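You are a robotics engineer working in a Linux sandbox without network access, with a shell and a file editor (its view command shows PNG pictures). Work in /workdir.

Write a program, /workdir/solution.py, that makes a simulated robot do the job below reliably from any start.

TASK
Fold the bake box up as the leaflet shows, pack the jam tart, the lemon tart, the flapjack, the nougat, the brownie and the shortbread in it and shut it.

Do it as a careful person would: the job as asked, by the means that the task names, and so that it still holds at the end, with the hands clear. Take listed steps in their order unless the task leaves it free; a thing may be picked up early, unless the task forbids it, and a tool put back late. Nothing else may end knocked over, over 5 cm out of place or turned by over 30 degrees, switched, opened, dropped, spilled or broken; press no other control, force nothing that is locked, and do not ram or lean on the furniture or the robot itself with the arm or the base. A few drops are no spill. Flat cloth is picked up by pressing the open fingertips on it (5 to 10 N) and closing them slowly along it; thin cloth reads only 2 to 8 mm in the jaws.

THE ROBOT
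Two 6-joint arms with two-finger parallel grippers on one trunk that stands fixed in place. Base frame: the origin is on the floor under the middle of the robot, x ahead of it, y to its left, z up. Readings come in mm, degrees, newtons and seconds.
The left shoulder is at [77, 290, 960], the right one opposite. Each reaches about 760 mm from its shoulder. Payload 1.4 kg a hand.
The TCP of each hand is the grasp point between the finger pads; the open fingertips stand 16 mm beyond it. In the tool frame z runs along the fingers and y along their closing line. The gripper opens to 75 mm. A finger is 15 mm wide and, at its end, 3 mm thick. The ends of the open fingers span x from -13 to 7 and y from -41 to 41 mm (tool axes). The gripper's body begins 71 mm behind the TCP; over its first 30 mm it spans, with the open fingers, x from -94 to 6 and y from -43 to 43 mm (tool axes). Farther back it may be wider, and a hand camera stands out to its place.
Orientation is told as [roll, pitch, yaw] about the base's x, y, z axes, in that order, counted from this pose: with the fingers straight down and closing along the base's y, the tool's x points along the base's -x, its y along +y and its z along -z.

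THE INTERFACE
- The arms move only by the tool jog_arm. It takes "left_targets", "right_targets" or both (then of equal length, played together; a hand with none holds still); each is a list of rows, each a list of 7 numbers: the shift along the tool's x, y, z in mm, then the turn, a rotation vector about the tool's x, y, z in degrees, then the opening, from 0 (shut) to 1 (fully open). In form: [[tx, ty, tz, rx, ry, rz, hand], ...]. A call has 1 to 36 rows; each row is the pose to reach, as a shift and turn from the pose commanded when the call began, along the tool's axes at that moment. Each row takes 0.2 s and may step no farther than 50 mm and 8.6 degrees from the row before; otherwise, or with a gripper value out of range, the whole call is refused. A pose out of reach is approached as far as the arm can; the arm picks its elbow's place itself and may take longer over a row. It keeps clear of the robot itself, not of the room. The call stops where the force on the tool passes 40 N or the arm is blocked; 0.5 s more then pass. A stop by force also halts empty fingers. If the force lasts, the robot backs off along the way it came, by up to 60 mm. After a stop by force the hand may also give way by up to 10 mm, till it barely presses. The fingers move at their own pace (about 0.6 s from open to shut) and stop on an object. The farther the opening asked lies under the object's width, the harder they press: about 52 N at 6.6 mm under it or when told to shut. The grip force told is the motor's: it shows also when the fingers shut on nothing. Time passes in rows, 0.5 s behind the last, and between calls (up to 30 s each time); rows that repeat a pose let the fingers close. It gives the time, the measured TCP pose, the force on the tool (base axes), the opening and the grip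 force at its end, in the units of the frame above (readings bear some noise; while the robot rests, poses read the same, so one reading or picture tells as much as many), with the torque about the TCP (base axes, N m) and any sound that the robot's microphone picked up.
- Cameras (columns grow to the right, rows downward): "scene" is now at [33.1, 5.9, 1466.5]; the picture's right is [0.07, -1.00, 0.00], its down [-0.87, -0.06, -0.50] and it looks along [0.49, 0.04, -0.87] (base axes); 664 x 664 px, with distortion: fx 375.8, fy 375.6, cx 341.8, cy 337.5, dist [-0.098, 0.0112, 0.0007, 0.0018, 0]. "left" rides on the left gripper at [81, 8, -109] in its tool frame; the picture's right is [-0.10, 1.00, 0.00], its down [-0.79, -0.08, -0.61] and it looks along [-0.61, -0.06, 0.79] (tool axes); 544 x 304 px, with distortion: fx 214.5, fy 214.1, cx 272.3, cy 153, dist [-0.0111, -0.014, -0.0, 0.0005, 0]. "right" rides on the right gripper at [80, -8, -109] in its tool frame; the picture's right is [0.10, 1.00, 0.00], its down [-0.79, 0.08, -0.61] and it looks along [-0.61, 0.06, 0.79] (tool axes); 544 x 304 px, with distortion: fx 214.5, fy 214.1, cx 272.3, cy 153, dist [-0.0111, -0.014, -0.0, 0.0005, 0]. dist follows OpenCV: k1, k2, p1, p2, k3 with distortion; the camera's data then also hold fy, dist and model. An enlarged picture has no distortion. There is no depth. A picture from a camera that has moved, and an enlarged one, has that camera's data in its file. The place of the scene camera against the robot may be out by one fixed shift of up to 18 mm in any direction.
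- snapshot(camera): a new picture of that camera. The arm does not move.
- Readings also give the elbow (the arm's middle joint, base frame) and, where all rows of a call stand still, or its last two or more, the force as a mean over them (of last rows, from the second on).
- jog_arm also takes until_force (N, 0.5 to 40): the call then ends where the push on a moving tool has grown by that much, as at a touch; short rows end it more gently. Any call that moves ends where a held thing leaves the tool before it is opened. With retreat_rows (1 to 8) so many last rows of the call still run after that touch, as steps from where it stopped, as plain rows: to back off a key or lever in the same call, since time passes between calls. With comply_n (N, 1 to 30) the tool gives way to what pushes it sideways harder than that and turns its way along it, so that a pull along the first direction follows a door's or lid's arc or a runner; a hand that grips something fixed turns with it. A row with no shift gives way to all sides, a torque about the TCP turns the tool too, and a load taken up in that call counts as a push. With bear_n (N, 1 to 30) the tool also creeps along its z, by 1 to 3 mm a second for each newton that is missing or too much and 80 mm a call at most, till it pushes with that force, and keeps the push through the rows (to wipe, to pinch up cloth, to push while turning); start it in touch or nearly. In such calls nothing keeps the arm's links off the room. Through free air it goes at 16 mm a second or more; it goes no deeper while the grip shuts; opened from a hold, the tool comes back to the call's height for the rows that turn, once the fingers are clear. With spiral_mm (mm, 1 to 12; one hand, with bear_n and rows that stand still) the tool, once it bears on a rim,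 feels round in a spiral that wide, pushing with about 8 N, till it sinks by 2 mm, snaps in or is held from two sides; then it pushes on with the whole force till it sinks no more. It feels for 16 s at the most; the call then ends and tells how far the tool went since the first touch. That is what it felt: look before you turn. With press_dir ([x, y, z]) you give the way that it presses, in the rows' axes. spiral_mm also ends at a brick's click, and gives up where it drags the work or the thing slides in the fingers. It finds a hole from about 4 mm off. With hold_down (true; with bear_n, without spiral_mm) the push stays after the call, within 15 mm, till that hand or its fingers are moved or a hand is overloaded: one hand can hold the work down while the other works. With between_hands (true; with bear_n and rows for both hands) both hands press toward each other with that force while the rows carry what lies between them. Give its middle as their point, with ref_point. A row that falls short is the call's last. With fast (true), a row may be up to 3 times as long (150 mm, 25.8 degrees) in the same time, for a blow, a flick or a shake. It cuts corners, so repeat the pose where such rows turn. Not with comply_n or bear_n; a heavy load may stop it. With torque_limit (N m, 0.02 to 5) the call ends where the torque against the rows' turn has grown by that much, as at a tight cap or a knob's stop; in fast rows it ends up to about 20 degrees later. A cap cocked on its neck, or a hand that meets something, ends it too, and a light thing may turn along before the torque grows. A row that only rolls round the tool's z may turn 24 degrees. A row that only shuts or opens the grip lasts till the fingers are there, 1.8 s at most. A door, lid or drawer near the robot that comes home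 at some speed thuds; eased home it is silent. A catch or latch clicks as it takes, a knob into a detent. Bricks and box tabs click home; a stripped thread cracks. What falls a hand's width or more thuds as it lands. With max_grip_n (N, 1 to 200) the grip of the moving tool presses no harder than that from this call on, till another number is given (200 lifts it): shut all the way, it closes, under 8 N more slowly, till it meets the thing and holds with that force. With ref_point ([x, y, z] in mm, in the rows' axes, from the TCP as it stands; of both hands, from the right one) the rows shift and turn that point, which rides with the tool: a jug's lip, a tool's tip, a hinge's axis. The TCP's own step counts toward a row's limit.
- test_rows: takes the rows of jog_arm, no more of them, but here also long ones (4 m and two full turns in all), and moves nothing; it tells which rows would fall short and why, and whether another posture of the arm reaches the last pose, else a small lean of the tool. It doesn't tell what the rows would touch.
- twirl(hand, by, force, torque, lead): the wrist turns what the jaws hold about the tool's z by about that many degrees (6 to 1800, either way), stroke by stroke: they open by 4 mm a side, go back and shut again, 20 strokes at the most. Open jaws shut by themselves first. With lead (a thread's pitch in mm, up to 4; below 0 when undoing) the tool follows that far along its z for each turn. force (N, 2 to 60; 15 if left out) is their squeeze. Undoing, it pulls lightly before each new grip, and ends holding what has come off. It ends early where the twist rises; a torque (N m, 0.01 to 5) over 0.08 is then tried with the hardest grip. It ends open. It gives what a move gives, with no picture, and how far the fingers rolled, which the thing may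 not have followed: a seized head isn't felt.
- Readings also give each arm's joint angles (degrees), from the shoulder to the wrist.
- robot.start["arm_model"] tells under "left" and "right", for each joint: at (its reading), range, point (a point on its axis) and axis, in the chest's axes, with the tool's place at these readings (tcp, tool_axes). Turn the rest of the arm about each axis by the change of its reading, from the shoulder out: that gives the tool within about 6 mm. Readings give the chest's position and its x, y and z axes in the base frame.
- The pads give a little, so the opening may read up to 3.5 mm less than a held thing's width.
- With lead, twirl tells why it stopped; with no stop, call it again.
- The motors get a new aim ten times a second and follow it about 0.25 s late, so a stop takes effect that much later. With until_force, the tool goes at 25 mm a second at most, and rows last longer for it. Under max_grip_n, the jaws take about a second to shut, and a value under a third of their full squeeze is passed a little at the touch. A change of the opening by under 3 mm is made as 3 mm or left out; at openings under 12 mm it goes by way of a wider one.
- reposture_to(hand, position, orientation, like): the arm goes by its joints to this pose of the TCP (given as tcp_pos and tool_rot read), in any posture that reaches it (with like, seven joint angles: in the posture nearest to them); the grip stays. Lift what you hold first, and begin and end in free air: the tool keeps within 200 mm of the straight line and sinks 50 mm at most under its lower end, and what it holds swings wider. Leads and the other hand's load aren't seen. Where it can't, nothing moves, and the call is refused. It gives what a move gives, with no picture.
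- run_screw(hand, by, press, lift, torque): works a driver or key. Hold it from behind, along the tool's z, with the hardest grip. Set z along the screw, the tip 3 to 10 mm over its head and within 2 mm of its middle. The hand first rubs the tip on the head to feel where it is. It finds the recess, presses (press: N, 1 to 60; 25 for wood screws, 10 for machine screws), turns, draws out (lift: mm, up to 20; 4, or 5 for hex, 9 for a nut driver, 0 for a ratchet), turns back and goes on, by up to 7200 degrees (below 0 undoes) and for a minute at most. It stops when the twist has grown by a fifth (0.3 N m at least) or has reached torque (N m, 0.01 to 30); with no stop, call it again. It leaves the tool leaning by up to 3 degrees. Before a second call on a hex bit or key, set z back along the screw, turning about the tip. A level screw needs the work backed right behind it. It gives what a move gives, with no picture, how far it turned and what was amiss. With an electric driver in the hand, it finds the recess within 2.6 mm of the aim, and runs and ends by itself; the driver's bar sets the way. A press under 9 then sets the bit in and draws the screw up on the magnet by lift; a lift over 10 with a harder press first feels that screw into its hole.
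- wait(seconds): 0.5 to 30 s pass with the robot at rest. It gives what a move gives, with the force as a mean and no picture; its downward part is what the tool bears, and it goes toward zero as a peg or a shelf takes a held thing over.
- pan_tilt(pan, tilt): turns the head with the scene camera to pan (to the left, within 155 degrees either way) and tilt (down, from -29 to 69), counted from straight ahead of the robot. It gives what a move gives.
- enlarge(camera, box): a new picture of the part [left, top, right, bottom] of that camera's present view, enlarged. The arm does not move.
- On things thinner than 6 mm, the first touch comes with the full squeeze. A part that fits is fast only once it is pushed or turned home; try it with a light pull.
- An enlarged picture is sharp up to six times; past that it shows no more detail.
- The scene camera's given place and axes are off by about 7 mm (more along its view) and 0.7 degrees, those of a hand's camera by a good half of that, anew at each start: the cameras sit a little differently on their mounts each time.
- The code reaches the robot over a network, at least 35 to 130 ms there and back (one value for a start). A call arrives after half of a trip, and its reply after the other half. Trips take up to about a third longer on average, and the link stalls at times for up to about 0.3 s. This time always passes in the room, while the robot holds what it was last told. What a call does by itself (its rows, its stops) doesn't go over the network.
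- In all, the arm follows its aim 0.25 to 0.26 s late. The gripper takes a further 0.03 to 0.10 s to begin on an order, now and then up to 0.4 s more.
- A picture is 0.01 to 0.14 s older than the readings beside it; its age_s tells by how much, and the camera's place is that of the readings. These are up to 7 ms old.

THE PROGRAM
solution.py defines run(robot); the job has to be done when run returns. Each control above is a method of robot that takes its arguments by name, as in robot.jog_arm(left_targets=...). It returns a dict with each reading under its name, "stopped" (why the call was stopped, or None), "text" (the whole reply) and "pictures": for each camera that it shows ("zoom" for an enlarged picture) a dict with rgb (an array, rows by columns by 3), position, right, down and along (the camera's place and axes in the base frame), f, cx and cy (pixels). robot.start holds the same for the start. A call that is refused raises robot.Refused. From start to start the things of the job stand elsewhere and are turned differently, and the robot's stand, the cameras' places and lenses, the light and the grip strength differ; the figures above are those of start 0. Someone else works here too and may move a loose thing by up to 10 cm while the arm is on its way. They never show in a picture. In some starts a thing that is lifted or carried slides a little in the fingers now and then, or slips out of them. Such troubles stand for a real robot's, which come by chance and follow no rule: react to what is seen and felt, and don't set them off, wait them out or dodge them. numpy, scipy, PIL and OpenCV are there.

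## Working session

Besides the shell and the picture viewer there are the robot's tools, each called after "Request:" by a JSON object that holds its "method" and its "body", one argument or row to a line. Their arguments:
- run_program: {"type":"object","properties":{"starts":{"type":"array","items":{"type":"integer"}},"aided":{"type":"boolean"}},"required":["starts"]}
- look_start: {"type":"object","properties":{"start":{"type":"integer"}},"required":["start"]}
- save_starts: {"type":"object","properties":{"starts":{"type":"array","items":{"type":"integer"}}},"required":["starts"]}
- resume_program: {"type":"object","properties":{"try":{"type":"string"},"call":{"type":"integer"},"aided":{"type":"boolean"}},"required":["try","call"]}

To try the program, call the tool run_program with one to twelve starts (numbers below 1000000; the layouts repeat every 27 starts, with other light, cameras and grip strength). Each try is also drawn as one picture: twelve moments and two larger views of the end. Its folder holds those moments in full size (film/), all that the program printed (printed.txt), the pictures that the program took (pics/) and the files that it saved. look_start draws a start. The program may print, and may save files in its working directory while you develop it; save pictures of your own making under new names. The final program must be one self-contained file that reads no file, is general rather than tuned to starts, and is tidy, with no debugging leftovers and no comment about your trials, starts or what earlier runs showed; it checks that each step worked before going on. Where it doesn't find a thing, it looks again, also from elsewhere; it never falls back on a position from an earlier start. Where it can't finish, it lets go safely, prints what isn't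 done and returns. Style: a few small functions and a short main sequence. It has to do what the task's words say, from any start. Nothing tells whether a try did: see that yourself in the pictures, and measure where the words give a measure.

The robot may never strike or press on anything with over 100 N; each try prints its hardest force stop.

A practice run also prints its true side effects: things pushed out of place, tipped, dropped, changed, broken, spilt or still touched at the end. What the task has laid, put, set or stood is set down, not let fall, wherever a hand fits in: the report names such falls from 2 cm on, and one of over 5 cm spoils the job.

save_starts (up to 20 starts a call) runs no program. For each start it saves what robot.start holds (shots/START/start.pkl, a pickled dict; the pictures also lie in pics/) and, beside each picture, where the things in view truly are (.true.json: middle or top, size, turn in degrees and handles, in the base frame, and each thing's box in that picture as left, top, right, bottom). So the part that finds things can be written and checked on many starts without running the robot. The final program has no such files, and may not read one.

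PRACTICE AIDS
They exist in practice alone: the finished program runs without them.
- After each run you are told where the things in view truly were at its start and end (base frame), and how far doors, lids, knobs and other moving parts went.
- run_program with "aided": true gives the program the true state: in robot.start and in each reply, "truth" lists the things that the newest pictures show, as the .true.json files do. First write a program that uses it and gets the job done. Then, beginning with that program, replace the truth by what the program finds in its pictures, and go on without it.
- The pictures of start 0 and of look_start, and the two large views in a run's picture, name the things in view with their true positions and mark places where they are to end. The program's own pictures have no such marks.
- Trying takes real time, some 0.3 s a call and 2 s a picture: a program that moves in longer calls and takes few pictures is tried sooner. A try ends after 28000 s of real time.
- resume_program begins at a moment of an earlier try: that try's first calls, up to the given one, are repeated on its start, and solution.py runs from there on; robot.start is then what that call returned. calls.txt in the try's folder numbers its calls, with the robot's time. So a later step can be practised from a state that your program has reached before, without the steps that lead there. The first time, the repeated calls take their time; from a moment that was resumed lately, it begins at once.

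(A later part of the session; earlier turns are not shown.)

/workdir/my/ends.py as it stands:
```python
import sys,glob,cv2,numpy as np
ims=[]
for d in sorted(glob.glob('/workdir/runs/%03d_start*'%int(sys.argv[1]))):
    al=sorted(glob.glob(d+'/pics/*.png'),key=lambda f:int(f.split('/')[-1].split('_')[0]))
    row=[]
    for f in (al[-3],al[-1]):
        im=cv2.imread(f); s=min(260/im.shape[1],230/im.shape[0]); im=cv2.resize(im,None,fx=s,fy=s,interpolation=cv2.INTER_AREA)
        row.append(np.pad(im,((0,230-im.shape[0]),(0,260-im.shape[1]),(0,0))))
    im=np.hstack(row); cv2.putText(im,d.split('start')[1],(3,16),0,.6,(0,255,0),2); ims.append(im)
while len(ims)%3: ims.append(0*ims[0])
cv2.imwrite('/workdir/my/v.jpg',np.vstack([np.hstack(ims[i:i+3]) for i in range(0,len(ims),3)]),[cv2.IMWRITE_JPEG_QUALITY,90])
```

Request:
{"method": "run_program", "body": {
  "starts": [332,333,334,335,336,337,338,339,352,353]
}}

```text
start 332: the program ran to its end; ended at 1820 s after 792 calls; force stops 0; side effects: none; picture: runs/098_start332/film.png
truly, at the start (base frame, mm): bake box middle [478.0, 137.0, 741.0], turned -43.0 degrees; jam tart middle [523.0, -313.0, 752.0], turned 38.0 degrees; bake box inside top [479.0, 139.0, 743.0], turned -43.0 degrees; lemon tart middle [587.0, -271.0, 752.0], turned 26.0 degrees; flapjack middle [483.0, -250.0, 753.0], turned 37.0 degrees; nougat middle [547.0, -208.0, 754.0], turned 30.0 degrees; brownie middle [442.0, -187.0, 754.0], turned 41.0 degrees; shortbread middle [506.0, -145.0, 752.0], turned 28.0 degrees; bake box left front ear middle [324.0, 141.0, 741.0], turned to -0.0 degrees (shut 90.0, open 0.0); bake box inner wall middle [373.0, 25.0, 741.0], turned to 0.0 degrees (shut 90.0, open 0.0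); bake box wall top middle [391.0, 44.0, 741.0], turned to -0.0 degrees (shut 90.0, open 0.0); bake box front wall middle [409.0, 64.0, 741.0], turned to -0.0 degrees (shut 90.0, open 0.0); baking tray middle [515.0, -229.0, 744.0], turned 33.0 degrees; bake box left side middle [393.0, 216.0, 741.0], turned to 0.0 degrees (shut 90.0, open 0.0); bake box right front ear middle [492.0, -16.0, 741.0], turned to -0.0 degrees (shut 90.0, open 0.0); bake box right side middle [562.0, 59.0, 741.0], turned to 0.0 degrees (shut 90.0, open 0.0)
truly, at the end (base frame, mm): bake box middle [369.0, 120.0, 741.0], turned 1.0 degrees; jam tart middle [311.0, 152.0, 751.0], turned -128.0 degrees; bake box inside top [369.0, 122.0, 743.0], turned 1.0 degrees; lemon tart middle [417.0, 152.0, 751.0], turned 41.0 degrees; flapjack middle [313.0, 96.0, 752.0], turned -90.0 degrees; nougat middle [368.0, 155.0, 753.0], turned -179.0 degrees; brownie middle [418.0, 95.0, 753.0], turned 4.0 degrees; shortbread middle [369.0, 99.0, 751.0], turned -180.0 degrees; bake box left back ear middle [303.0, 192.0, 765.0], turned to 89.4 degrees (shut 90.0, open 0.0); bake box back wall middle [368.0, 198.0, 765.0], turned to 87.5 degrees (shut 90.0, open 0.0); baking tray middle [515.0, -229.0, 744.0], turned 33.0 degrees; bake box right back ear middle [433.0, 194.0, 765.0], turned to 89.4 degrees (shut 90.0, open 0.0); bake box left lid wing middle [282.0, 123.0, 767.0], turned to 90.1 degrees (shut 90.0, open 0.0)
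truly, parts that move: bake box left front ear turns from 90 (shut) to 0 (open) degrees: -0 at the start, -47.2 to 154.8 on the way, 89.6 at the end; bake box inner wall turns from 90 (shut) to 0 (open) degrees: 0 at the start, -7.6 to 104 on the way, 98.8 at the end; bake box wall top turns from 90 (shut) to 0 (open) degrees: -0 at the start, -3.4 to 98.6 on the way, 80.2 at the end; bake box front wall turns from 90 (shut) to 0 (open) degrees: -0 at the start, -0.1 to 90.6 on the way, 89.5 at the end; bake box left side turns from 90 (shut) to 0 (open) degrees: 0 at the start, 0 to 154 on the way, 90.1 at the end; bake box right front ear turns from 90 (shut) to 0 (open) degrees: -0 at the start, -63.3 to 149.2 on the way, 89.6 at the end; bake box right side turns from 90 (shut) to 0 (open) degrees: 0 at the start, 0 to 159.3 on the way, 90 at the end; bake box left back ear turns from 90 (shut) to 0 (open) degrees: 0 at the start, -47.6 to 152 on the way, 89.4 at the end

start 333: the program ran to its end; ended at 1834 s after 806 calls; force stops 0; side effects: none; picture: runs/098_start333/film.png
truly, at the start (base frame, mm): bake box middle [374.0, 188.0, 741.0], turned -71.0 degrees; jam tart middle [424.0, -38.0, 752.0], turned -85.0 degrees; bake box inside top [376.0, 189.0, 743.0], turned -71.0 degrees; lemon tart middle [424.0, -114.0, 752.0], turned -97.0 degrees; flapjack middle [499.0, -38.0, 753.0], turned -86.0 degrees; nougat middle [499.0, -114.0, 754.0], turned -93.0 degrees; brownie middle [574.0, -37.0, 754.0], turned -82.0 degrees; shortbread middle [574.0, -113.0, 752.0], turned -95.0 degrees; bake box front wall middle [279.0, 156.0, 741.0], turned to -0.0 degrees (shut 90.0, open 0.0); bake box right front ear middle [314.0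, 46.0, 741.0], turned to -0.0 degrees (shut 90.0, open 0.0); bake box wall top middle [254.0, 148.0, 741.0], turned to -0.0 degrees (shut 90.0, open 0.0); bake box inner wall middle [228.0, 139.0, 741.0], turned to -0.0 degrees (shut 90.0, open 0.0); bake box right side middle [411.0, 79.0, 741.0], turned to 0.0 degrees (shut 90.0, open 0.0); bake box left front ear middle [240.0, 264.0, 741.0], turned to -0.0 degrees (shut 90.0, open 0.0); bake box left side middle [337.0, 297.0, 741.0], turned to 0.0 degrees (shut 90.0, open 0.0); bake box back wall middle [469.0, 220.0, 741.0], turned to -0.0 degrees (shut 90.0, open 0.0)
truly, at the end (base frame, mm): bake box middle [385.0, 135.0, 741.0], turned -8.0 degrees; jam tart middle [337.0, 172.0, 751.0], turned -155.0 degrees; bake box inside top [385.0, 137.0, 743.0], turned -8.0 degrees; lemon tart middle [443.0, 158.0, 751.0], turned -89.0 degrees; flapjack middle [333.0, 116.0, 752.0], turned -99.0 degrees; nougat middle [392.0, 172.0, 753.0], turned -8.0 degrees; brownie middle [435.0, 103.0, 753.0], turned -98.0 degrees; shortbread middle [383.0, 115.0, 751.0], turned -8.0 degrees; bake box left back ear middle [330.0, 217.0, 765.0], turned to 89.5 degrees (shut 90.0, open 0.0); bake box back wall middle [395.0, 212.0, 765.0], turned to 88.5 degrees (shut 90.0, open 0.0); bake box left lid wing middle [299.0, 151.0, 767.0], turned to 90.9 degrees (shut 90.0, open 0.0); bake box left side middle [294.0, 148.0, 765.0], turned to 89.6 degrees (shut 90.0, open 0.0)
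truly, parts that move: bake box front wall turns from 90 (shut) to 0 (open) degrees: -0 at the start, -0.1 to 90.6 on the way, 89.5 at the end; bake box right front ear turns from 90 (shut) to 0 (open) degrees: -0 at the start, -68.6 to 135.9 on the way, 89.6 at the end; bake box wall top turns from 90 (shut) to 0 (open) degrees: -0 at the start, -0 to 98.6 on the way, 80.6 at the end; bake box inner wall turns from 90 (shut) to 0 (open) degrees: -0 at the start, -7.7 to 108.7 on the way, 98.4 at the end; bake box right side turns from 90 (shut) to 0 (open) degrees: 0 at the start, 0 to 160.8 on the way, 90.1 at the end; bake box left front ear turns from 90 (shut) to 0 (open) degrees: -0 at the start, -45.9 to 146.2 on the way, 89.6 at the end; bake box left side turns from 90 (shut) to 0 (open) degrees: 0 at the start, 0 to 151.2 on the way, 89.6 at the end; bake box back wall turns from 90 (shut) to 0 (open) degrees: -0 at the start, -0.6 to 90.5 on the way, 88.5 at the end

start 334: the program ran to its end; ended at 1896 s after 823 calls; force stops 0; side effects: none; picture: runs/098_start334/film.png
truly, at the start (base frame, mm): bake box middle [517.0, 205.0, 741.0], turned -11.0 degrees; jam tart middle [504.0, -238.0, 752.0], turned 111.0 degrees; bake box inside top [518.0, 207.0, 743.0], turned -11.0 degrees; lemon tart middle [482.0, -165.0, 752.0], turned 99.0 degrees; flapjack middle [432.0, -259.0, 753.0], turned 110.0 degrees; nougat middle [410.0, -187.0, 754.0], turned 103.0 degrees; brownie middle [360.0, -281.0, 754.0], turned 114.0 degrees; shortbread middle [338.0, -208.0, 752.0], turned 101.0 degrees; baking tray middle [421.0, -223.0, 744.0], turned 106.0 degrees; bake box left front ear middle [385.0, 126.0, 741.0], turned to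 -0.0 degrees (shut 90.0, open 0.0); bake box left side middle [404.0, 227.0, 741.0], turned to 0.0 degrees (shut 90.0, open 0.0); bake box inner wall middle [489.0, 54.0, 741.0], turned to 0.0 degrees (shut 90.0, open 0.0); bake box wall top middle [494.0, 80.0, 741.0], turned to -0.0 degrees (shut 90.0, open 0.0); bake box front wall middle [499.0, 107.0, 741.0], turned to -0.0 degrees (shut 90.0, open 0.0); bake box left back ear middle [423.0, 325.0, 741.0], turned to 0.0 degrees (shut 90.0, open 0.0); bake box right front ear middle [611.0, 84.0, 741.0], turned to -0.0 degrees (shut 90.0, open 0.0)
truly, at the end (base frame, mm): bake box middle [420.0, 87.0, 741.0], turned 2.0 degrees; jam tart middle [367.0, 114.0, 751.0], turned 130.0 degrees; bake box inside top [420.0, 89.0, 743.0], turned 2.0 degrees; lemon tart middle [476.0, 121.0, 751.0], turned 117.0 degrees; flapjack middle [372.0, 57.0, 752.0], turned 92.0 degrees; nougat middle [418.0, 122.0, 753.0], turned -179.0 degrees; brownie middle [476.0, 66.0, 753.0], turned -178.0 degrees; shortbread middle [423.0, 62.0, 751.0], turned 179.0 degrees; baking tray middle [421.0, -223.0, 744.0], turned 106.0 degrees; bake box left back ear middle [352.0, 158.0, 765.0], turned to 89.5 degrees (shut 90.0, open 0.0); bake box back wall middle [417.0, 164.0, 765.0], turned to 89.4 degrees (shut 90.0, open 0.0)
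truly, parts that move: bake box left front ear turns from 90 (shut) to 0 (open) degrees: -0 at the start, -31.1 to 148.6 on the way, 89.6 at the end; bake box left side turns from 90 (shut) to 0 (open) degrees: 0 at the start, 0 to 149.3 on the way, 89.4 at the end; bake box inner wall turns from 90 (shut) to 0 (open) degrees: 0 at the start, -0.2 to 106 on the way, 100 at the end; bake box wall top turns from 90 (shut) to 0 (open) degrees: -0 at the start, -0 to 97.4 on the way, 78.9 at the end; bake box front wall turns from 90 (shut) to 0 (open) degrees: -0 at the start, -0.1 to 90.6 on the way, 89.5 at the end; bake box left back ear turns from 90 (shut) to 0 (open) degrees: 0 at the start, -31.6 to 147.1 on the way, 89.5 at the end; bake box right front ear turns from 90 (shut) to 0 (open) degrees: -0 at the start, -43.7 to 134.6 on the way, 89.6 at the end; bake box left lid wing turns from 90 (shut) to 0 (open) degrees: 0 at the start, 0 to 151.4 on the way, 88.8 at the end

start 335: the program ran to its end; ended at 1967 s after 846 calls; force stops 0; side effects: bake brownie broken; picture: runs/098_start335/film.png
truly, at the start (base frame, mm): bake box middle [394.0, 178.0, 741.0], turned -37.0 degrees; jam tart middle [528.0, -101.0, 752.0], turned -163.0 degrees; bake box inside top [395.0, 179.0, 743.0], turned -37.0 degrees; lemon tart middle [454.0, -116.0, 752.0], turned -175.0 degrees; flapjack middle [543.0, -174.0, 753.0], turned -164.0 degrees; nougat middle [469.0, -190.0, 754.0], turned -171.0 degrees; brownie middle [558.0, -248.0, 754.0], turned -160.0 degrees; shortbread middle [484.0, -263.0, 752.0], turned -173.0 degrees; bake box wall top middle [316.0, 77.0, 741.0], turned to -0.0 degrees (shut 90.0, open 0.0); bake box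 front wall middle [333.0, 98.0, 741.0], turned to -0.0 degrees (shut 90.0, open 0.0); bake box inner wall middle [300.0, 56.0, 741.0], turned to 0.0 degrees (shut 90.0, open 0.0); bake box right front ear middle [423.0, 27.0, 741.0], turned to -0.0 degrees (shut 90.0, open 0.0); bake box left front ear middle [240.0, 167.0, 741.0], turned to -0.0 degrees (shut 90.0, open 0.0); bake box right side middle [485.0, 108.0, 741.0], turned to 0.0 degrees (shut 90.0, open 0.0); bake box left side middle [302.0, 248.0, 741.0], turned to 0.0 degrees (shut 90.0, open 0.0); bake box back wall middle [455.0, 257.0, 741.0], turned to -0.0 degrees (shut 90.0, open 0.0)
truly, at the end (base frame, mm): bake box middle [370.0, 133.0, 741.0], turned 4.0 degrees; jam tart middle [319.0, 159.0, 751.0], turned -145.0 degrees; bake box inside top [369.0, 134.0, 743.0], turned 4.0 degrees; lemon tart middle [423.0, 167.0, 751.0], turned -152.0 degrees; flapjack middle [319.0, 104.0, 752.0], turned 94.0 degrees; nougat middle [369.0, 168.0, 753.0], turned -176.0 degrees; brownie middle [442.0, 118.0, 750.0], turned -176.0 degrees; shortbread middle [373.0, 113.0, 751.0], turned 4.0 degrees; bake box left back ear middle [299.0, 201.0, 765.0], turned to 89.3 degrees (shut 90.0, open 0.0); bake box back wall middle [364.0, 210.0, 765.0], turned to 86.8 degrees (shut 90.0, open 0.0); bake box right back ear middle [428.0, 211.0, 765.0], turned to 89.4 degrees (shut 90.0, open 0.0); baking tray middle [506.0, -182.0, 744.0], turned -168.0 degrees; bake box lid middle [369.0, 140.0, 796.0], turned to 87.4 degrees (shut 90.0, open 0.0); bake box left lid wing middle [284.0, 129.0, 778.0], turned to 93.1 degrees (shut 90.0, open 0.0); bake box left side middle [278.0, 125.0, 765.0], turned to 89.5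 degrees (shut 90.0, open 0.0)
truly, parts that move: bake box wall top turns from 90 (shut) to 0 (open) degrees: -0 at the start, -0.1 to 97.2 on the way, 81.2 at the end; bake box front wall turns from 90 (shut) to 0 (open) degrees: -0 at the start, -0.1 to 90.6 on the way, 89.4 at the end; bake box inner wall turns from 90 (shut) to 0 (open) degrees: 0 at the start, -2.4 to 107.6 on the way, 97.9 at the end; bake box right front ear turns from 90 (shut) to 0 (open) degrees: -0 at the start, -34.5 to 136.1 on the way, 89.6 at the end; bake box left front ear turns from 90 (shut) to 0 (open) degrees: -0 at the start, -37.1 to 150.7 on the way, 89.6 at the end; bake box right side turns from 90 (shut) to 0 (open) degrees: 0 at the start, 0 to 150.3 on the way, 90.5 at the end; bake box left side turns from 90 (shut) to 0 (open) degrees: 0 at the start, 0 to 148.8 on the way, 89.5 at the end; bake box back wall turns from 90 (shut) to 0 (open) degrees: -0 at the start, -9.3 to 90.6 on the way, 86.8 at the end

start 336: the program ran to its end; ended at 1819 s after 790 calls; force stops 0; side effects: none; picture: runs/098_start336/film.png
truly, at the start (base frame, mm): bake box middle [469.0, 206.0, 741.0], turned 51.0 degrees; jam tart middle [593.0, -159.0, 752.0], turned 143.0 degrees; bake box inside top [468.0, 207.0, 743.0], turned 51.0 degrees; lemon tart middle [537.0, -108.0, 752.0], turned 131.0 degrees; flapjack middle [542.0, -215.0, 753.0], turned 142.0 degrees; nougat middle [486.0, -163.0, 754.0], turned 135.0 degrees; brownie middle [491.0, -270.0, 754.0], turned 146.0 degrees; shortbread middle [435.0, -219.0, 752.0], turned 133.0 degrees; bake box left back ear middle [319.0, 179.0, 741.0], turned to 0.0 degrees (shut 90.0, open 0.0);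 bake box left side middle [397.0, 116.0, 741.0], turned to 0.0 degrees (shut 90.0, open 0.0); bake box left lid wing middle [249.0, 249.0, 741.0], turned to 0.0 degrees (shut 90.0, open 0.0); bake box left front ear middle [477.0, 52.0, 741.0], turned to -0.0 degrees (shut 90.0, open 0.0); baking tray middle [514.0, -189.0, 744.0], turned 138.0 degrees; bake box back wall middle [391.0, 269.0, 741.0], turned to -0.0 degrees (shut 90.0, open 0.0); bake box lid middle [317.0, 329.0, 741.0], turned to 0.0 degrees (shut 90.0, open 0.0); bake box front wall middle [547.0, 143.0, 741.0], turned to -0.0 degrees (shut 90.0, open 0.0)
truly, at the end (base frame, mm): bake box middle [363.0, 124.0, 741.0], turned 1.0 degrees; jam tart middle [306.0, 154.0, 751.0], turned 130.0 degrees; bake box inside top [363.0, 126.0, 743.0], turned 1.0 degrees; lemon tart middle [412.0, 156.0, 751.0], turned 146.0 degrees; flapjack middle [311.0, 99.0, 752.0], turned -89.0 degrees; nougat middle [364.0, 155.0, 753.0], turned -177.0 degrees; brownie middle [416.0, 99.0, 753.0], turned 91.0 degrees; shortbread middle [365.0, 100.0, 751.0], turned -179.0 degrees; bake box left back ear middle [296.0, 197.0, 765.0], turned to 89.5 degrees (shut 90.0, open 0.0); bake box back wall middle [361.0, 201.0, 765.0], turned to 89.0 degrees (shut 90.0, open 0.0); bake box right back ear middle [426.0, 198.0, 765.0], turned to 90.6 degrees (shut 90.0, open 0.0); baking tray middle [514.0, -189.0, 744.0], turned 138.0 degrees; bake box left lid wing middle [276.0, 127.0, 767.0], turned to 90.7 degrees (shut 90.0, open 0.0); bake box lid middle [362.0, 130.0, 785.0], turned to 93.6 degrees (shut 90.0, open 0.0)
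truly, parts that move: bake box left back ear turns from 90 (shut) to 0 (open) degrees: 0 at the start, -23.8 to 150.6 on the way, 89.5 at the end; bake box left side turns from 90 (shut) to 0 (open) degrees: 0 at the start, 0 to 144.7 on the way, 88.7 at the end; bake box left lid wing turns from 90 (shut) to 0 (open) degrees: 0 at the start, 0 to 155.2 on the way, 90.7 at the end; bake box left front ear turns from 90 (shut) to 0 (open) degrees: -0 at the start, -23.8 to 156.6 on the way, 89.6 at the end; bake box back wall turns from 90 (shut) to 0 (open) degrees: -0 at the start, -5.8 to 90.6 on the way, 89 at the end; bake box lid turns from 90 (shut) to 0 (open) degrees: 0 at the start, 0 to 93.6 on the way, 93.6 at the end; bake box front wall turns from 90 (shut) to 0 (open) degrees: -0 at the start, -0.1 to 90.5 on the way, 89.5 at the end; bake box lid flap turns from 90 (shut) to 0 (open) degrees: 0 at the start, 0 to 108.1 on the way, 86.1 at the end

start 337: the program ran to its end; ended at 1794 s after 781 calls; force stops 0; side effects: none; picture: runs/098_start337/film.png
truly, at the start (base frame, mm): bake box middle [485.0, 149.0, 741.0], turned -37.0 degrees; jam tart middle [536.0, -289.0, 752.0], turned 41.0 degrees; bake box inside top [486.0, 151.0, 743.0], turned -37.0 degrees; lemon tart middle [597.0, -244.0, 752.0], turned 29.0 degrees; flapjack middle [491.0, -229.0, 753.0], turned 40.0 degrees; nougat middle [553.0, -183.0, 754.0], turned 33.0 degrees; brownie middle [447.0, -168.0, 754.0], turned 44.0 degrees; shortbread middle [508.0, -123.0, 752.0], turned 31.0 degrees; bake box left front ear middle [331.0, 137.0, 741.0], turned to -0.0 degrees (shut 90.0, open 0.0); bake box inner wall middle [392.0, 27.0, 741.0],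 turned to 0.0 degrees (shut 90.0, open 0.0); bake box wall top middle [408.0, 48.0, 741.0], turned to -0.0 degrees (shut 90.0, open 0.0); bake box front wall middle [424.0, 69.0, 741.0], turned to -0.0 degrees (shut 90.0, open 0.0); bake box left side middle [393.0, 219.0, 741.0], turned to 0.0 degrees (shut 90.0, open 0.0); bake box right front ear middle [514.0, -2.0, 741.0], turned to -0.0 degrees (shut 90.0, open 0.0); baking tray middle [522.0, -206.0, 744.0], turned 36.0 degrees; bake box right side middle [576.0, 80.0, 741.0], turned to 0.0 degrees (shut 90.0, open 0.0)
truly, at the end (base frame, mm): bake box middle [420.0, 60.0, 741.0], turned -2.0 degrees; jam tart middle [367.0, 91.0, 751.0], turned 53.0 degrees; bake box inside top [420.0, 61.0, 743.0], turned -2.0 degrees; lemon tart middle [478.0, 89.0, 751.0], turned 44.0 degrees; flapjack middle [365.0, 35.0, 752.0], turned 88.0 degrees; nougat middle [420.0, 93.0, 753.0], turned 178.0 degrees; brownie middle [471.0, 32.0, 753.0], turned -2.0 degrees; shortbread middle [418.0, 37.0, 751.0], turned 178.0 degrees; baking tray middle [522.0, -206.0, 744.0], turned 36.0 degrees
truly, parts that move: bake box left front ear turns from 90 (shut) to 0 (open) degrees: -0 at the start, -32.2 to 150.7 on the way, 89.6 at the end; bake box inner wall turns from 90 (shut) to 0 (open) degrees: 0 at the start, -7.7 to 107.5 on the way, 98.8 at the end; bake box wall top turns from 90 (shut) to 0 (open) degrees: -0 at the start, -0.1 to 97.2 on the way, 80.2 at the end; bake box front wall turns from 90 (shut) to 0 (open) degrees: -0 at the start, -0 to 90.5 on the way, 89.5 at the end; bake box left side turns from 90 (shut) to 0 (open) degrees: 0 at the start, 0 to 149.6 on the way, 88.8 at the end; bake box right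 front ear turns from 90 (shut) to 0 (open) degrees: -0 at the start, -52.2 to 139.1 on the way, 89.6 at the end; bake box right side turns from 90 (shut) to 0 (open) degrees: 0 at the start, 0 to 155.7 on the way, 90.1 at the end; bake box left back ear turns from 90 (shut) to 0 (open) degrees: 0 at the start, -32.8 to 146.3 on the way, 89.5 at the end

start 338: the program ran to its end; ended at 1874 s after 797 calls; force stops 0; side effects: none; picture: runs/098_start338/film.png
truly, at the start (base frame, mm): bake box middle [415.0, 113.0, 741.0], turned -61.0 degrees; jam tart middle [591.0, -198.0, 752.0], turned 150.0 degrees; bake box inside top [416.0, 114.0, 743.0], turned -61.0 degrees; lemon tart middle [529.0, -154.0, 752.0], turned 138.0 degrees; flapjack middle [548.0, -260.0, 753.0], turned 149.0 degrees; nougat middle [485.0, -216.0, 754.0], turned 142.0 degrees; brownie middle [504.0, -321.0, 754.0], turned 153.0 degrees; shortbread middle [442.0, -277.0, 752.0], turned 140.0 degrees; bake box inner wall middle [281.0, 39.0, 741.0], turned to 0.0 degrees (shut 90.0, open 0.0); bake box wall top middle [304.0, 52.0, 741.0], turned to -0.0 degrees (shut 90.0, open 0.0); bake box front wall middle [327.0, 65.0, 741.0], turned to -0.0 degrees (shut 90.0, open 0.0); bake box right front ear middle [381.0, -37.0, 741.0], turned to -0.0 degrees (shut 90.0, open 0.0); bake box left front ear middle [270.0, 164.0, 741.0], turned to -0.0 degrees (shut 90.0, open 0.0); bake box right side middle [471.0, 13.0, 741.0], turned to 0.0 degrees (shut 90.0, open 0.0); bake box left side middle [359.0, 214.0, 741.0], turned to 0.0 degrees (shut 90.0, open 0.0); bake box back wall middle [503.0, 162.0, 741.0], turned to -0.0 degrees (shut 90.0, open 0.0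)
truly, at the end (base frame, mm): bake box middle [385.0, 130.0, 741.0], turned 5.0 degrees; jam tart middle [331.0, 157.0, 751.0], turned -11.0 degrees; bake box inside top [385.0, 132.0, 743.0], turned 5.0 degrees; lemon tart middle [437.0, 166.0, 751.0], turned 157.0 degrees; flapjack middle [338.0, 100.0, 752.0], turned -85.0 degrees; nougat middle [386.0, 164.0, 753.0], turned -175.0 degrees; brownie middle [439.0, 109.0, 753.0], turned 101.0 degrees; shortbread middle [391.0, 106.0, 751.0], turned -175.0 degrees; bake box left back ear middle [314.0, 198.0, 765.0], turned to 89.5 degrees (shut 90.0, open 0.0); bake box back wall middle [378.0, 207.0, 765.0], turned to 89.0 degrees (shut 90.0, open 0.0); baking tray middle [516.0, -238.0, 744.0], turned 145.0 degrees; bake box right back ear middle [444.0, 208.0, 765.0], turned to 90.6 degrees (shut 90.0, open 0.0); bake box lid middle [385.0, 136.0, 785.0], turned to 93.6 degrees (shut 90.0, open 0.0); bake box left lid wing middle [299.0, 126.0, 767.0], turned to 93.6 degrees (shut 90.0, open 0.0); bake box left side middle [294.0, 122.0, 765.0], turned to 89.5 degrees (shut 90.0, open 0.0)
truly, parts that move: bake box inner wall turns from 90 (shut) to 0 (open) degrees: 0 at the start, -0.8 to 103.3 on the way, 99.2 at the end; bake box wall top turns from 90 (shut) to 0 (open) degrees: -0 at the start, -0 to 98 on the way, 79.7 at the end; bake box front wall turns from 90 (shut) to 0 (open) degrees: -0 at the start, -0.1 to 90.5 on the way, 89.5 at the end; bake box right front ear turns from 90 (shut) to 0 (open) degrees: -0 at the start, -40.9 to 139.7 on the way, 89.6 at the end; bake box left front ear turns from 90 (shut) to 0 (open) degrees: -0 at the start, -26.1 to 150.4 on the way, 89.6 at the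 end; bake box right side turns from 90 (shut) to 0 (open) degrees: 0 at the start, 0 to 152.1 on the way, 89.8 at the end; bake box left side turns from 90 (shut) to 0 (open) degrees: 0 at the start, 0 to 145.5 on the way, 89.5 at the end; bake box back wall turns from 90 (shut) to 0 (open) degrees: -0 at the start, -0.8 to 90.6 on the way, 89 at the end

start 339: the program ran to its end; ended at 1710 s after 742 calls; force stops 0; side effects: none; picture: runs/098_start339/film.png
truly, at the start (base frame, mm): bake box middle [397.0, 143.0, 741.0], turned -72.0 degrees; jam tart middle [355.0, -163.0, 752.0], turned -58.0 degrees; bake box inside top [399.0, 144.0, 743.0], turned -72.0 degrees; lemon tart middle [389.0, -231.0, 752.0], turned -70.0 degrees; flapjack middle [421.0, -129.0, 753.0], turned -59.0 degrees; nougat middle [456.0, -196.0, 754.0], turned -66.0 degrees; brownie middle [488.0, -94.0, 754.0], turned -55.0 degrees; shortbread middle [523.0, -162.0, 752.0], turned -68.0 degrees; bake box inner wall middle [251.0, 95.0, 741.0], turned to 0.0 degrees (shut 90.0, open 0.0); bake box wall top middle [276.0, 103.0, 741.0], turned to -0.0 degrees (shut 90.0, open 0.0); bake box front wall middle [302.0, 112.0, 741.0], turned to -0.0 degrees (shut 90.0, open 0.0); bake box right front ear middle [336.0, 2.0, 741.0], turned to -0.0 degrees (shut 90.0, open 0.0); bake box left front ear middle [264.0, 220.0, 741.0], turned to -0.0 degrees (shut 90.0, open 0.0); bake box right side middle [433.0, 34.0, 741.0], turned to 0.0 degrees (shut 90.0, open 0.0); baking tray middle [439.0, -162.0, 744.0], turned -63.0 degrees; bake box left side middle [361.0, 252.0, 741.0], turned to 0.0 degrees (shut 90.0, open 0.0)
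truly, at the end (base frame, mm): bake box middle [374.0, 90.0, 741.0], turned -4.0 degrees; jam tart middle [323.0, 123.0, 751.0], turned -32.0 degrees; bake box inside top [374.0, 92.0, 743.0], turned -4.0 degrees; lemon tart middle [432.0, 116.0, 751.0], turned -57.0 degrees; flapjack middle [320.0, 69.0, 752.0], turned 86.0 degrees; nougat middle [377.0, 122.0, 753.0], turned -7.0 degrees; brownie middle [424.0, 61.0, 753.0], turned -81.0 degrees; shortbread middle [373.0, 57.0, 751.0], turned -7.0 degrees; bake box left back ear middle [314.0, 168.0, 765.0], turned to 89.5 degrees (shut 90.0, open 0.0); baking tray middle [439.0, -162.0, 744.0], turned -63.0 degrees; bake box back wall middle [380.0, 167.0, 765.0], turned to 89.4 degrees (shut 90.0, open 0.0)
truly, parts that move: bake box inner wall turns from 90 (shut) to 0 (open) degrees: 0 at the start, -3 to 108.6 on the way, 99.1 at the end; bake box wall top turns from 90 (shut) to 0 (open) degrees: -0 at the start, -0.1 to 98.1 on the way, 79.9 at the end; bake box front wall turns from 90 (shut) to 0 (open) degrees: -0 at the start, -0.1 to 90.5 on the way, 89.5 at the end; bake box right front ear turns from 90 (shut) to 0 (open) degrees: -0 at the start, -74.1 to 131.1 on the way, 89.6 at the end; bake box left front ear turns from 90 (shut) to 0 (open) degrees: -0 at the start, -32.3 to 147.3 on the way, 89.6 at the end; bake box right side turns from 90 (shut) to 0 (open) degrees: 0 at the start, 0 to 162.1 on the way, 90.1 at the end; bake box left side turns from 90 (shut) to 0 (open) degrees: 0 at the start, 0 to 147.8 on the way, 89.3 at the end; bake box left back ear turns from 90 (shut) to 0 (open) degrees: 0 at the start, -32.2 to 143.3 on the way, 89.5 at the end

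start 352: the program ran to its end; ended at 2071 s after 883 calls; force stops 0; side effects: none; picture: runs/098_start352/film.png
truly, at the start (base frame, mm): bake box middle [486.0, 248.0, 741.0], turned -9.0 degrees; jam tart middle [431.0, -115.0, 752.0], turned -65.0 degrees; bake box inside top [486.0, 250.0, 743.0], turned -9.0 degrees; lemon tart middle [457.0, -186.0, 752.0], turned -77.0 degrees; flapjack middle [501.0, -89.0, 753.0], turned -66.0 degrees; nougat middle [528.0, -160.0, 754.0], turned -73.0 degrees; brownie middle [571.0, -63.0, 754.0], turned -62.0 degrees; shortbread middle [598.0, -134.0, 752.0], turned -75.0 degrees; bake box left front ear middle [356.0, 166.0, 741.0], turned to -0.0 degrees (shut 90.0, open 0.0); bake box left side middle [372.0, 267.0, 741.0], turned to 0.0 degrees (shut 90.0, open 0.0); bake box inner wall middle [461.0, 97.0, 741.0], turned to 0.0 degrees (shut 90.0, open 0.0); bake box wall top middle [465.0, 123.0, 741.0], turned to -0.0 degrees (shut 90.0, open 0.0); bake box front wall middle [470.0, 149.0, 741.0], turned to -0.0 degrees (shut 90.0, open 0.0); bake box left back ear middle [388.0, 365.0, 741.0], turned to 0.0 degrees (shut 90.0, open 0.0); bake box right front ear middle [583.0, 129.0, 741.0], turned to -0.0 degrees (shut 90.0, open 0.0); bake box back wall middle [502.0, 347.0, 741.0], turned to -0.0 degrees (shut 90.0, open 0.0)
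truly, at the end (base frame, mm): bake box middle [378.0, 123.0, 741.0], turned 2.0 degrees; jam tart middle [329.0, 151.0, 751.0], turned 131.0 degrees; bake box inside top [377.0, 124.0, 743.0], turned 2.0 degrees; lemon tart middle [430.0, 157.0, 751.0], turned -59.0 degrees; flapjack middle [328.0, 95.0, 752.0], turned 91.0 degrees; nougat middle [378.0, 157.0, 753.0], turned 2.0 degrees; brownie middle [429.0, 101.0, 753.0], turned -84.0 degrees; shortbread middle [381.0, 108.0, 751.0], turned 2.0 degrees; bake box left back ear middle [309.0, 193.0, 765.0], turned to 89.5 degrees (shut 90.0, open 0.0); bake box back wall middle [374.0, 199.0, 765.0], turned to 89.2 degrees (shut 90.0, open 0.0); bake box right back ear middle [440.0, 199.0, 765.0], turned to 89.5 degrees (shut 90.0, open 0.0)
truly, parts that move: bake box left front ear turns from 90 (shut) to 0 (open) degrees: -0 at the start, -39.8 to 156 on the way, 89.6 at the end; bake box left side turns from 90 (shut) to 0 (open) degrees: 0 at the start, 0 to 149.5 on the way, 89.3 at the end; bake box inner wall turns from 90 (shut) to 0 (open) degrees: 0 at the start, -2.9 to 107.1 on the way, 99.2 at the end; bake box wall top turns from 90 (shut) to 0 (open) degrees: -0 at the start, -0 to 98 on the way, 79.8 at the end; bake box front wall turns from 90 (shut) to 0 (open) degrees: -0 at the start, -0.1 to 90.5 on the way, 89.5 at the end; bake box left back ear turns from 90 (shut) to 0 (open) degrees: 0 at the start, -39.8 to 148.1 on the way, 89.5 at the end; bake box right front ear turns from 90 (shut) to 0 (open) degrees: -0 at the start, -39.9 to 137.2 on the way, 89.6 at the end; bake box back wall turns from 90 (shut) to 0 (open) degrees: -0 at the start, -0.6 to 90.5 on the way, 89.2 at the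 end

start 353: the program ran to its end; ended at 1828 s after 784 calls; force stops 0; side effects: none; picture: runs/098_start353/film.png
truly, at the start (base frame, mm): bake box middle [393.0, 192.0, 741.0], turned 7.0 degrees; jam tart middle [399.0, -97.0, 752.0], turned -138.0 degrees; bake box inside top [392.0, 194.0, 743.0], turned 7.0 degrees; lemon tart middle [339.0, -143.0, 752.0], turned -150.0 degrees; flapjack middle [444.0, -157.0, 753.0], turned -139.0 degrees; nougat middle [384.0, -203.0, 754.0], turned -146.0 degrees; brownie middle [489.0, -217.0, 754.0], turned -135.0 degrees; shortbread middle [429.0, -263.0, 752.0], turned -148.0 degrees; baking tray middle [414.0, -180.0, 744.0], turned -143.0 degrees; bake box left front ear middle [291.0, 77.0, 741.0], turned to -0.0 degrees (shut 90.0, open 0.0); bake box left side middle [278.0, 178.0, 741.0], turned to 0.0 degrees (shut 90.0, open 0.0); bake box front wall middle [405.0, 92.0, 741.0], turned to -0.0 degrees (shut 90.0, open 0.0); bake box wall top middle [408.0, 66.0, 741.0], turned to -0.0 degrees (shut 90.0, open 0.0); bake box inner wall middle [411.0, 40.0, 741.0], turned to 0.0 degrees (shut 90.0, open 0.0); bake box left back ear middle [267.0, 277.0, 741.0], turned to 0.0 degrees (shut 90.0, open 0.0); bake box back wall middle [381.0, 292.0, 741.0], turned to -0.0 degrees (shut 90.0, open 0.0)
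truly, at the end (base frame, mm): bake box middle [362.0, 105.0, 741.0], turned -5.0 degrees; bake box inside top [362.0, 107.0, 743.0], turned -5.0 degrees; lemon tart middle [416.0, 129.0, 751.0], turned -108.0 degrees; flapjack middle [308.0, 86.0, 752.0], turned -6.0 degrees; nougat middle [367.0, 140.0, 753.0], turned -6.0 degrees; brownie middle [415.0, 74.0, 753.0], turned 176.0 degrees; shortbread middle [361.0, 82.0, 751.0], turned -6.0 degrees; bake box left back ear middle [304.0, 184.0, 765.0], turned to 89.4 degrees (shut 90.0, open 0.0); bake box back wall middle [369.0, 182.0, 765.0], turned to 87.7 degrees (shut 90.0, open 0.0); baking tray middle [414.0, -180.0, 744.0], turned -143.0 degrees; bake box left lid wing middle [276.0, 117.0, 767.0], turned to 91.4 degrees (shut 90.0, open 0.0); bake box left side middle [271.0, 113.0, 765.0], turned to 89.8 degrees (shut 90.0, open 0.0); bake box lid middle [363.0, 112.0, 785.0], turned to 94.9 degrees (shut 90.0, open 0.0)
truly, parts that move: bake box left front ear turns from 90 (shut) to 0 (open) degrees: -0 at the start, -42.3 to 123.1 on the way, 89.6 at the end; bake box left side turns from 90 (shut) to 0 (open) degrees: 0 at the start, 0 to 152.5 on the way, 89.8 at the end; bake box front wall turns from 90 (shut) to 0 (open) degrees: -0 at the start, -0 to 90.6 on the way, 89.5 at the end; bake box wall top turns from 90 (shut) to 0 (open) degrees: -0 at the start, -0 to 97.5 on the way, 81.1 at the end; bake box inner wall turns from 90 (shut) to 0 (open) degrees: 0 at the start, -0.6 to 107.9 on the way, 98 at the end; bake box left back ear turns from 90 (shut) to 0 (open) degrees: 0 at the start, -42.7 to 146 on the way, 89.4 at the end; bake box back wall turns from 90 (shut) to 0 (open)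 degrees: -0 at the start, -8 to 90.6 on the way, 87.7 at the end; bake box lid flap turns from 90 (shut) to 0 (open) degrees: 0 at the start, 0 to 109.2 on the way, 84.8 at the end
```

```bash
cd /workdir && cmp solution.py my/solution_096.py && for d in runs/098_*; do echo "$d: $(cat $d/printed.txt)"; done; python3 my/ends.py 98; ls runs/098_start335/pics | wc -l; ls runs/098_start335/pics/*.png | tail -60 | xargs -n1 basename | tr '\n' ' '; echo; wc -l src/*; tail -130 runs/098_start335/calls.txt | cut -c1-170
```

```text
runs/098_start332: 
runs/098_start333: 
runs/098_start334: 
runs/098_start335: 
runs/098_start336: 
runs/098_start337: 
runs/098_start338: 
runs/098_start339: 
runs/098_start352: 
runs/098_start353: 
510
662_zoom.png 663_zoom.png 664_zoom.png 666_zoom.png 673_zoom.png 674_zoom.png 675_zoom.png 677_zoom.png 683_zoom.png 684_zoom.png 685_zoom.png 688_zoom.png 691_zoom.png 706_zoom.png 707_zoom.png 708_zoom.png 709_zoom.png 711_zoom.png 717_zoom.png 718_zoom.png 719_zoom.png 723_right.png 732_zoom.png 739_zoom.png 740_zoom.png 742_zoom.png 748_zoom.png 749_zoom.png 750_zoom.png 753_right.png 762_zoom.png 770_zoom.png 771_zoom.png 773_zoom.png 779_zoom.png 780_zoom.png 781_zoom.png 784_right.png 794_zoom.png 801_zoom.png 802_zoom.png 805_right.png 815_zoom.png 822_zoom.png 823_zoom.png 826_right.png 836_zoom.png 843_zoom.png 844_zoom.png 847_right.png 857_zoom.png 864_zoom.png 866_zoom.png 873_zoom.png 874_zoom.png 875_zoom.png 877_zoom.png 911_zoom.png 912_zoom.png 913_zoom.png 
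  299 src/a_arm.py
   97 src/b_box.py
  287 src/c_see.py
   78 src/c_seefood.py
  135 src/c_view.py
  180 src/d_plan.py
  281 src/e_fold.py
  138 src/f_pack.py
  108 src/g_shut.py
  209 src/h_job.py
 1812 total
717 1706.6 s enlarge
718 1713.3 s jog_arm
719 1714.4 s wait
720 1714.5 s snapshot
721 1715.9 s jog_arm
722 1716.7 s jog_arm
723 1717.9 s jog_arm
724 1718.9 s jog_arm
725 1719.7 s jog_arm
726 1720.7 s jog_arm
727 1721.7 s jog_arm
728 1728.3 s jog_arm
729 1734.9 s jog_arm
730 1735.0 s enlarge
731 1736.0 s jog_arm
732 1737.0 s jog_arm
733 1738.0 s jog_arm
734 1740.4 s jog_arm
735 1743.0 s jog_arm
736 1749.4 s jog_arm
737 1749.5 s enlarge
738 1750.4 s enlarge
739 1756.1 s jog_arm
740 1757.2 s wait
741 1757.3 s snapshot
742 1758.6 s jog_arm
743 1759.4 s jog_arm
744 1760.6 s jog_arm
745 1761.6 s jog_arm
746 1762.4 s jog_arm
747 1763.4 s jog_arm
748 1764.2 s jog_arm
749 1768.8 s jog_arm
750 1768.9 s enlarge
751 1769.9 s jog_arm
752 1770.9 s jog_arm
753 1771.9 s jog_arm
754 1774.1 s jog_arm
755 1776.7 s jog_arm
756 1782.1 s jog_arm
757 1782.2 s enlarge
758 1783.0 s enlarge
759 1787.2 s jog_arm
760 1788.3 s wait
761 1788.4 s snapshot
762 1789.6 s jog_arm
763 1790.6 s jog_arm
764 1791.8 s jog_arm
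765 1792.6 s jog_arm
766 1793.3 s jog_arm
767 1794.3 s jog_arm
768 1796.0 s jog_arm
769 1796.8 s jog_arm
770 1802.1 s jog_arm
771 1802.2 s enlarge
772 1803.2 s jog_arm
773 1804.2 s jog_arm
774 1805.2 s jog_arm
775 1807.6 s jog_arm
776 1810.2 s jog_arm
777 1815.6 s jog_arm
778 1815.7 s enlarge
779 1816.2 s enlarge
780 1822.4 s jog_arm
781 1823.5 s wait
782 1823.5 s snapshot
783 1825.0 s jog_arm
784 1825.7 s jog_arm
785 1826.9 s jog_arm
786 1827.9 s jog_arm
787 1828.7 s jog_arm
788 1829.7 s jog_arm
789 1831.3 s jog_arm
790 1832.7 s jog_arm
791 1840.1 s jog_arm
792 1840.2 s enlarge
793 1841.2 s jog_arm
794 1842.2 s jog_arm
795 1843.2 s jog_arm
796 1845.2 s jog_arm
797 1847.8 s jog_arm
798 1853.0 s jog_arm
799 1853.1 s enlarge
800 1861.4 s jog_arm
801 1861.5 s enlarge
802 1866.8 s jog_arm
803 1870.0 s jog_arm
804 1872.4 s jog_arm
805 1877.0 s jog_arm
806 1878.1 s wait
807 1878.2 s enlarge
808 1878.3 s enlarge
809 1878.4 s enlarge
810 1883.3 s jog_arm
811 1883.4 s enlarge
812 1884.8 s jog_arm
813 1885.8 s jog_arm
814 1887.8 s jog_arm
815 1891.6 s jog_arm
816 1897.4 s jog_arm
817 1903.0 s jog_arm
818 1905.8 s jog_arm
819 1906.7 s jog_arm
820 1907.5 s jog_arm
821 1908.8 s jog_arm
822 1909.6 s jog_arm
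823 1910.6 s jog_arm
824 1911.6 s jog_arm
825 1912.6 s jog_arm
826 1913.6 s jog_arm
827 1914.4 s jog_arm
828 1915.2 s jog_arm
829 1916.0 s jog_arm
830 1916.8 s jog_arm
831 1918.0 s jog_arm
832 1918.8 s jog_arm
833 1919.5 s jog_arm
834 1920.3 s jog_arm
835 1921.2 s jog_arm
836 1924.2 s jog_arm
837 1929.3 s jog_arm
838 1949.9 s wait
839 1952.1 s jog_arm
840 1956.5 s jog_arm
841 1960.6 s jog_arm
842 1965.2 s jog_arm
843 1966.3 s wait
844 1966.3 s enlarge
845 1966.5 s enlarge
846 1966.6 s enlarge
```

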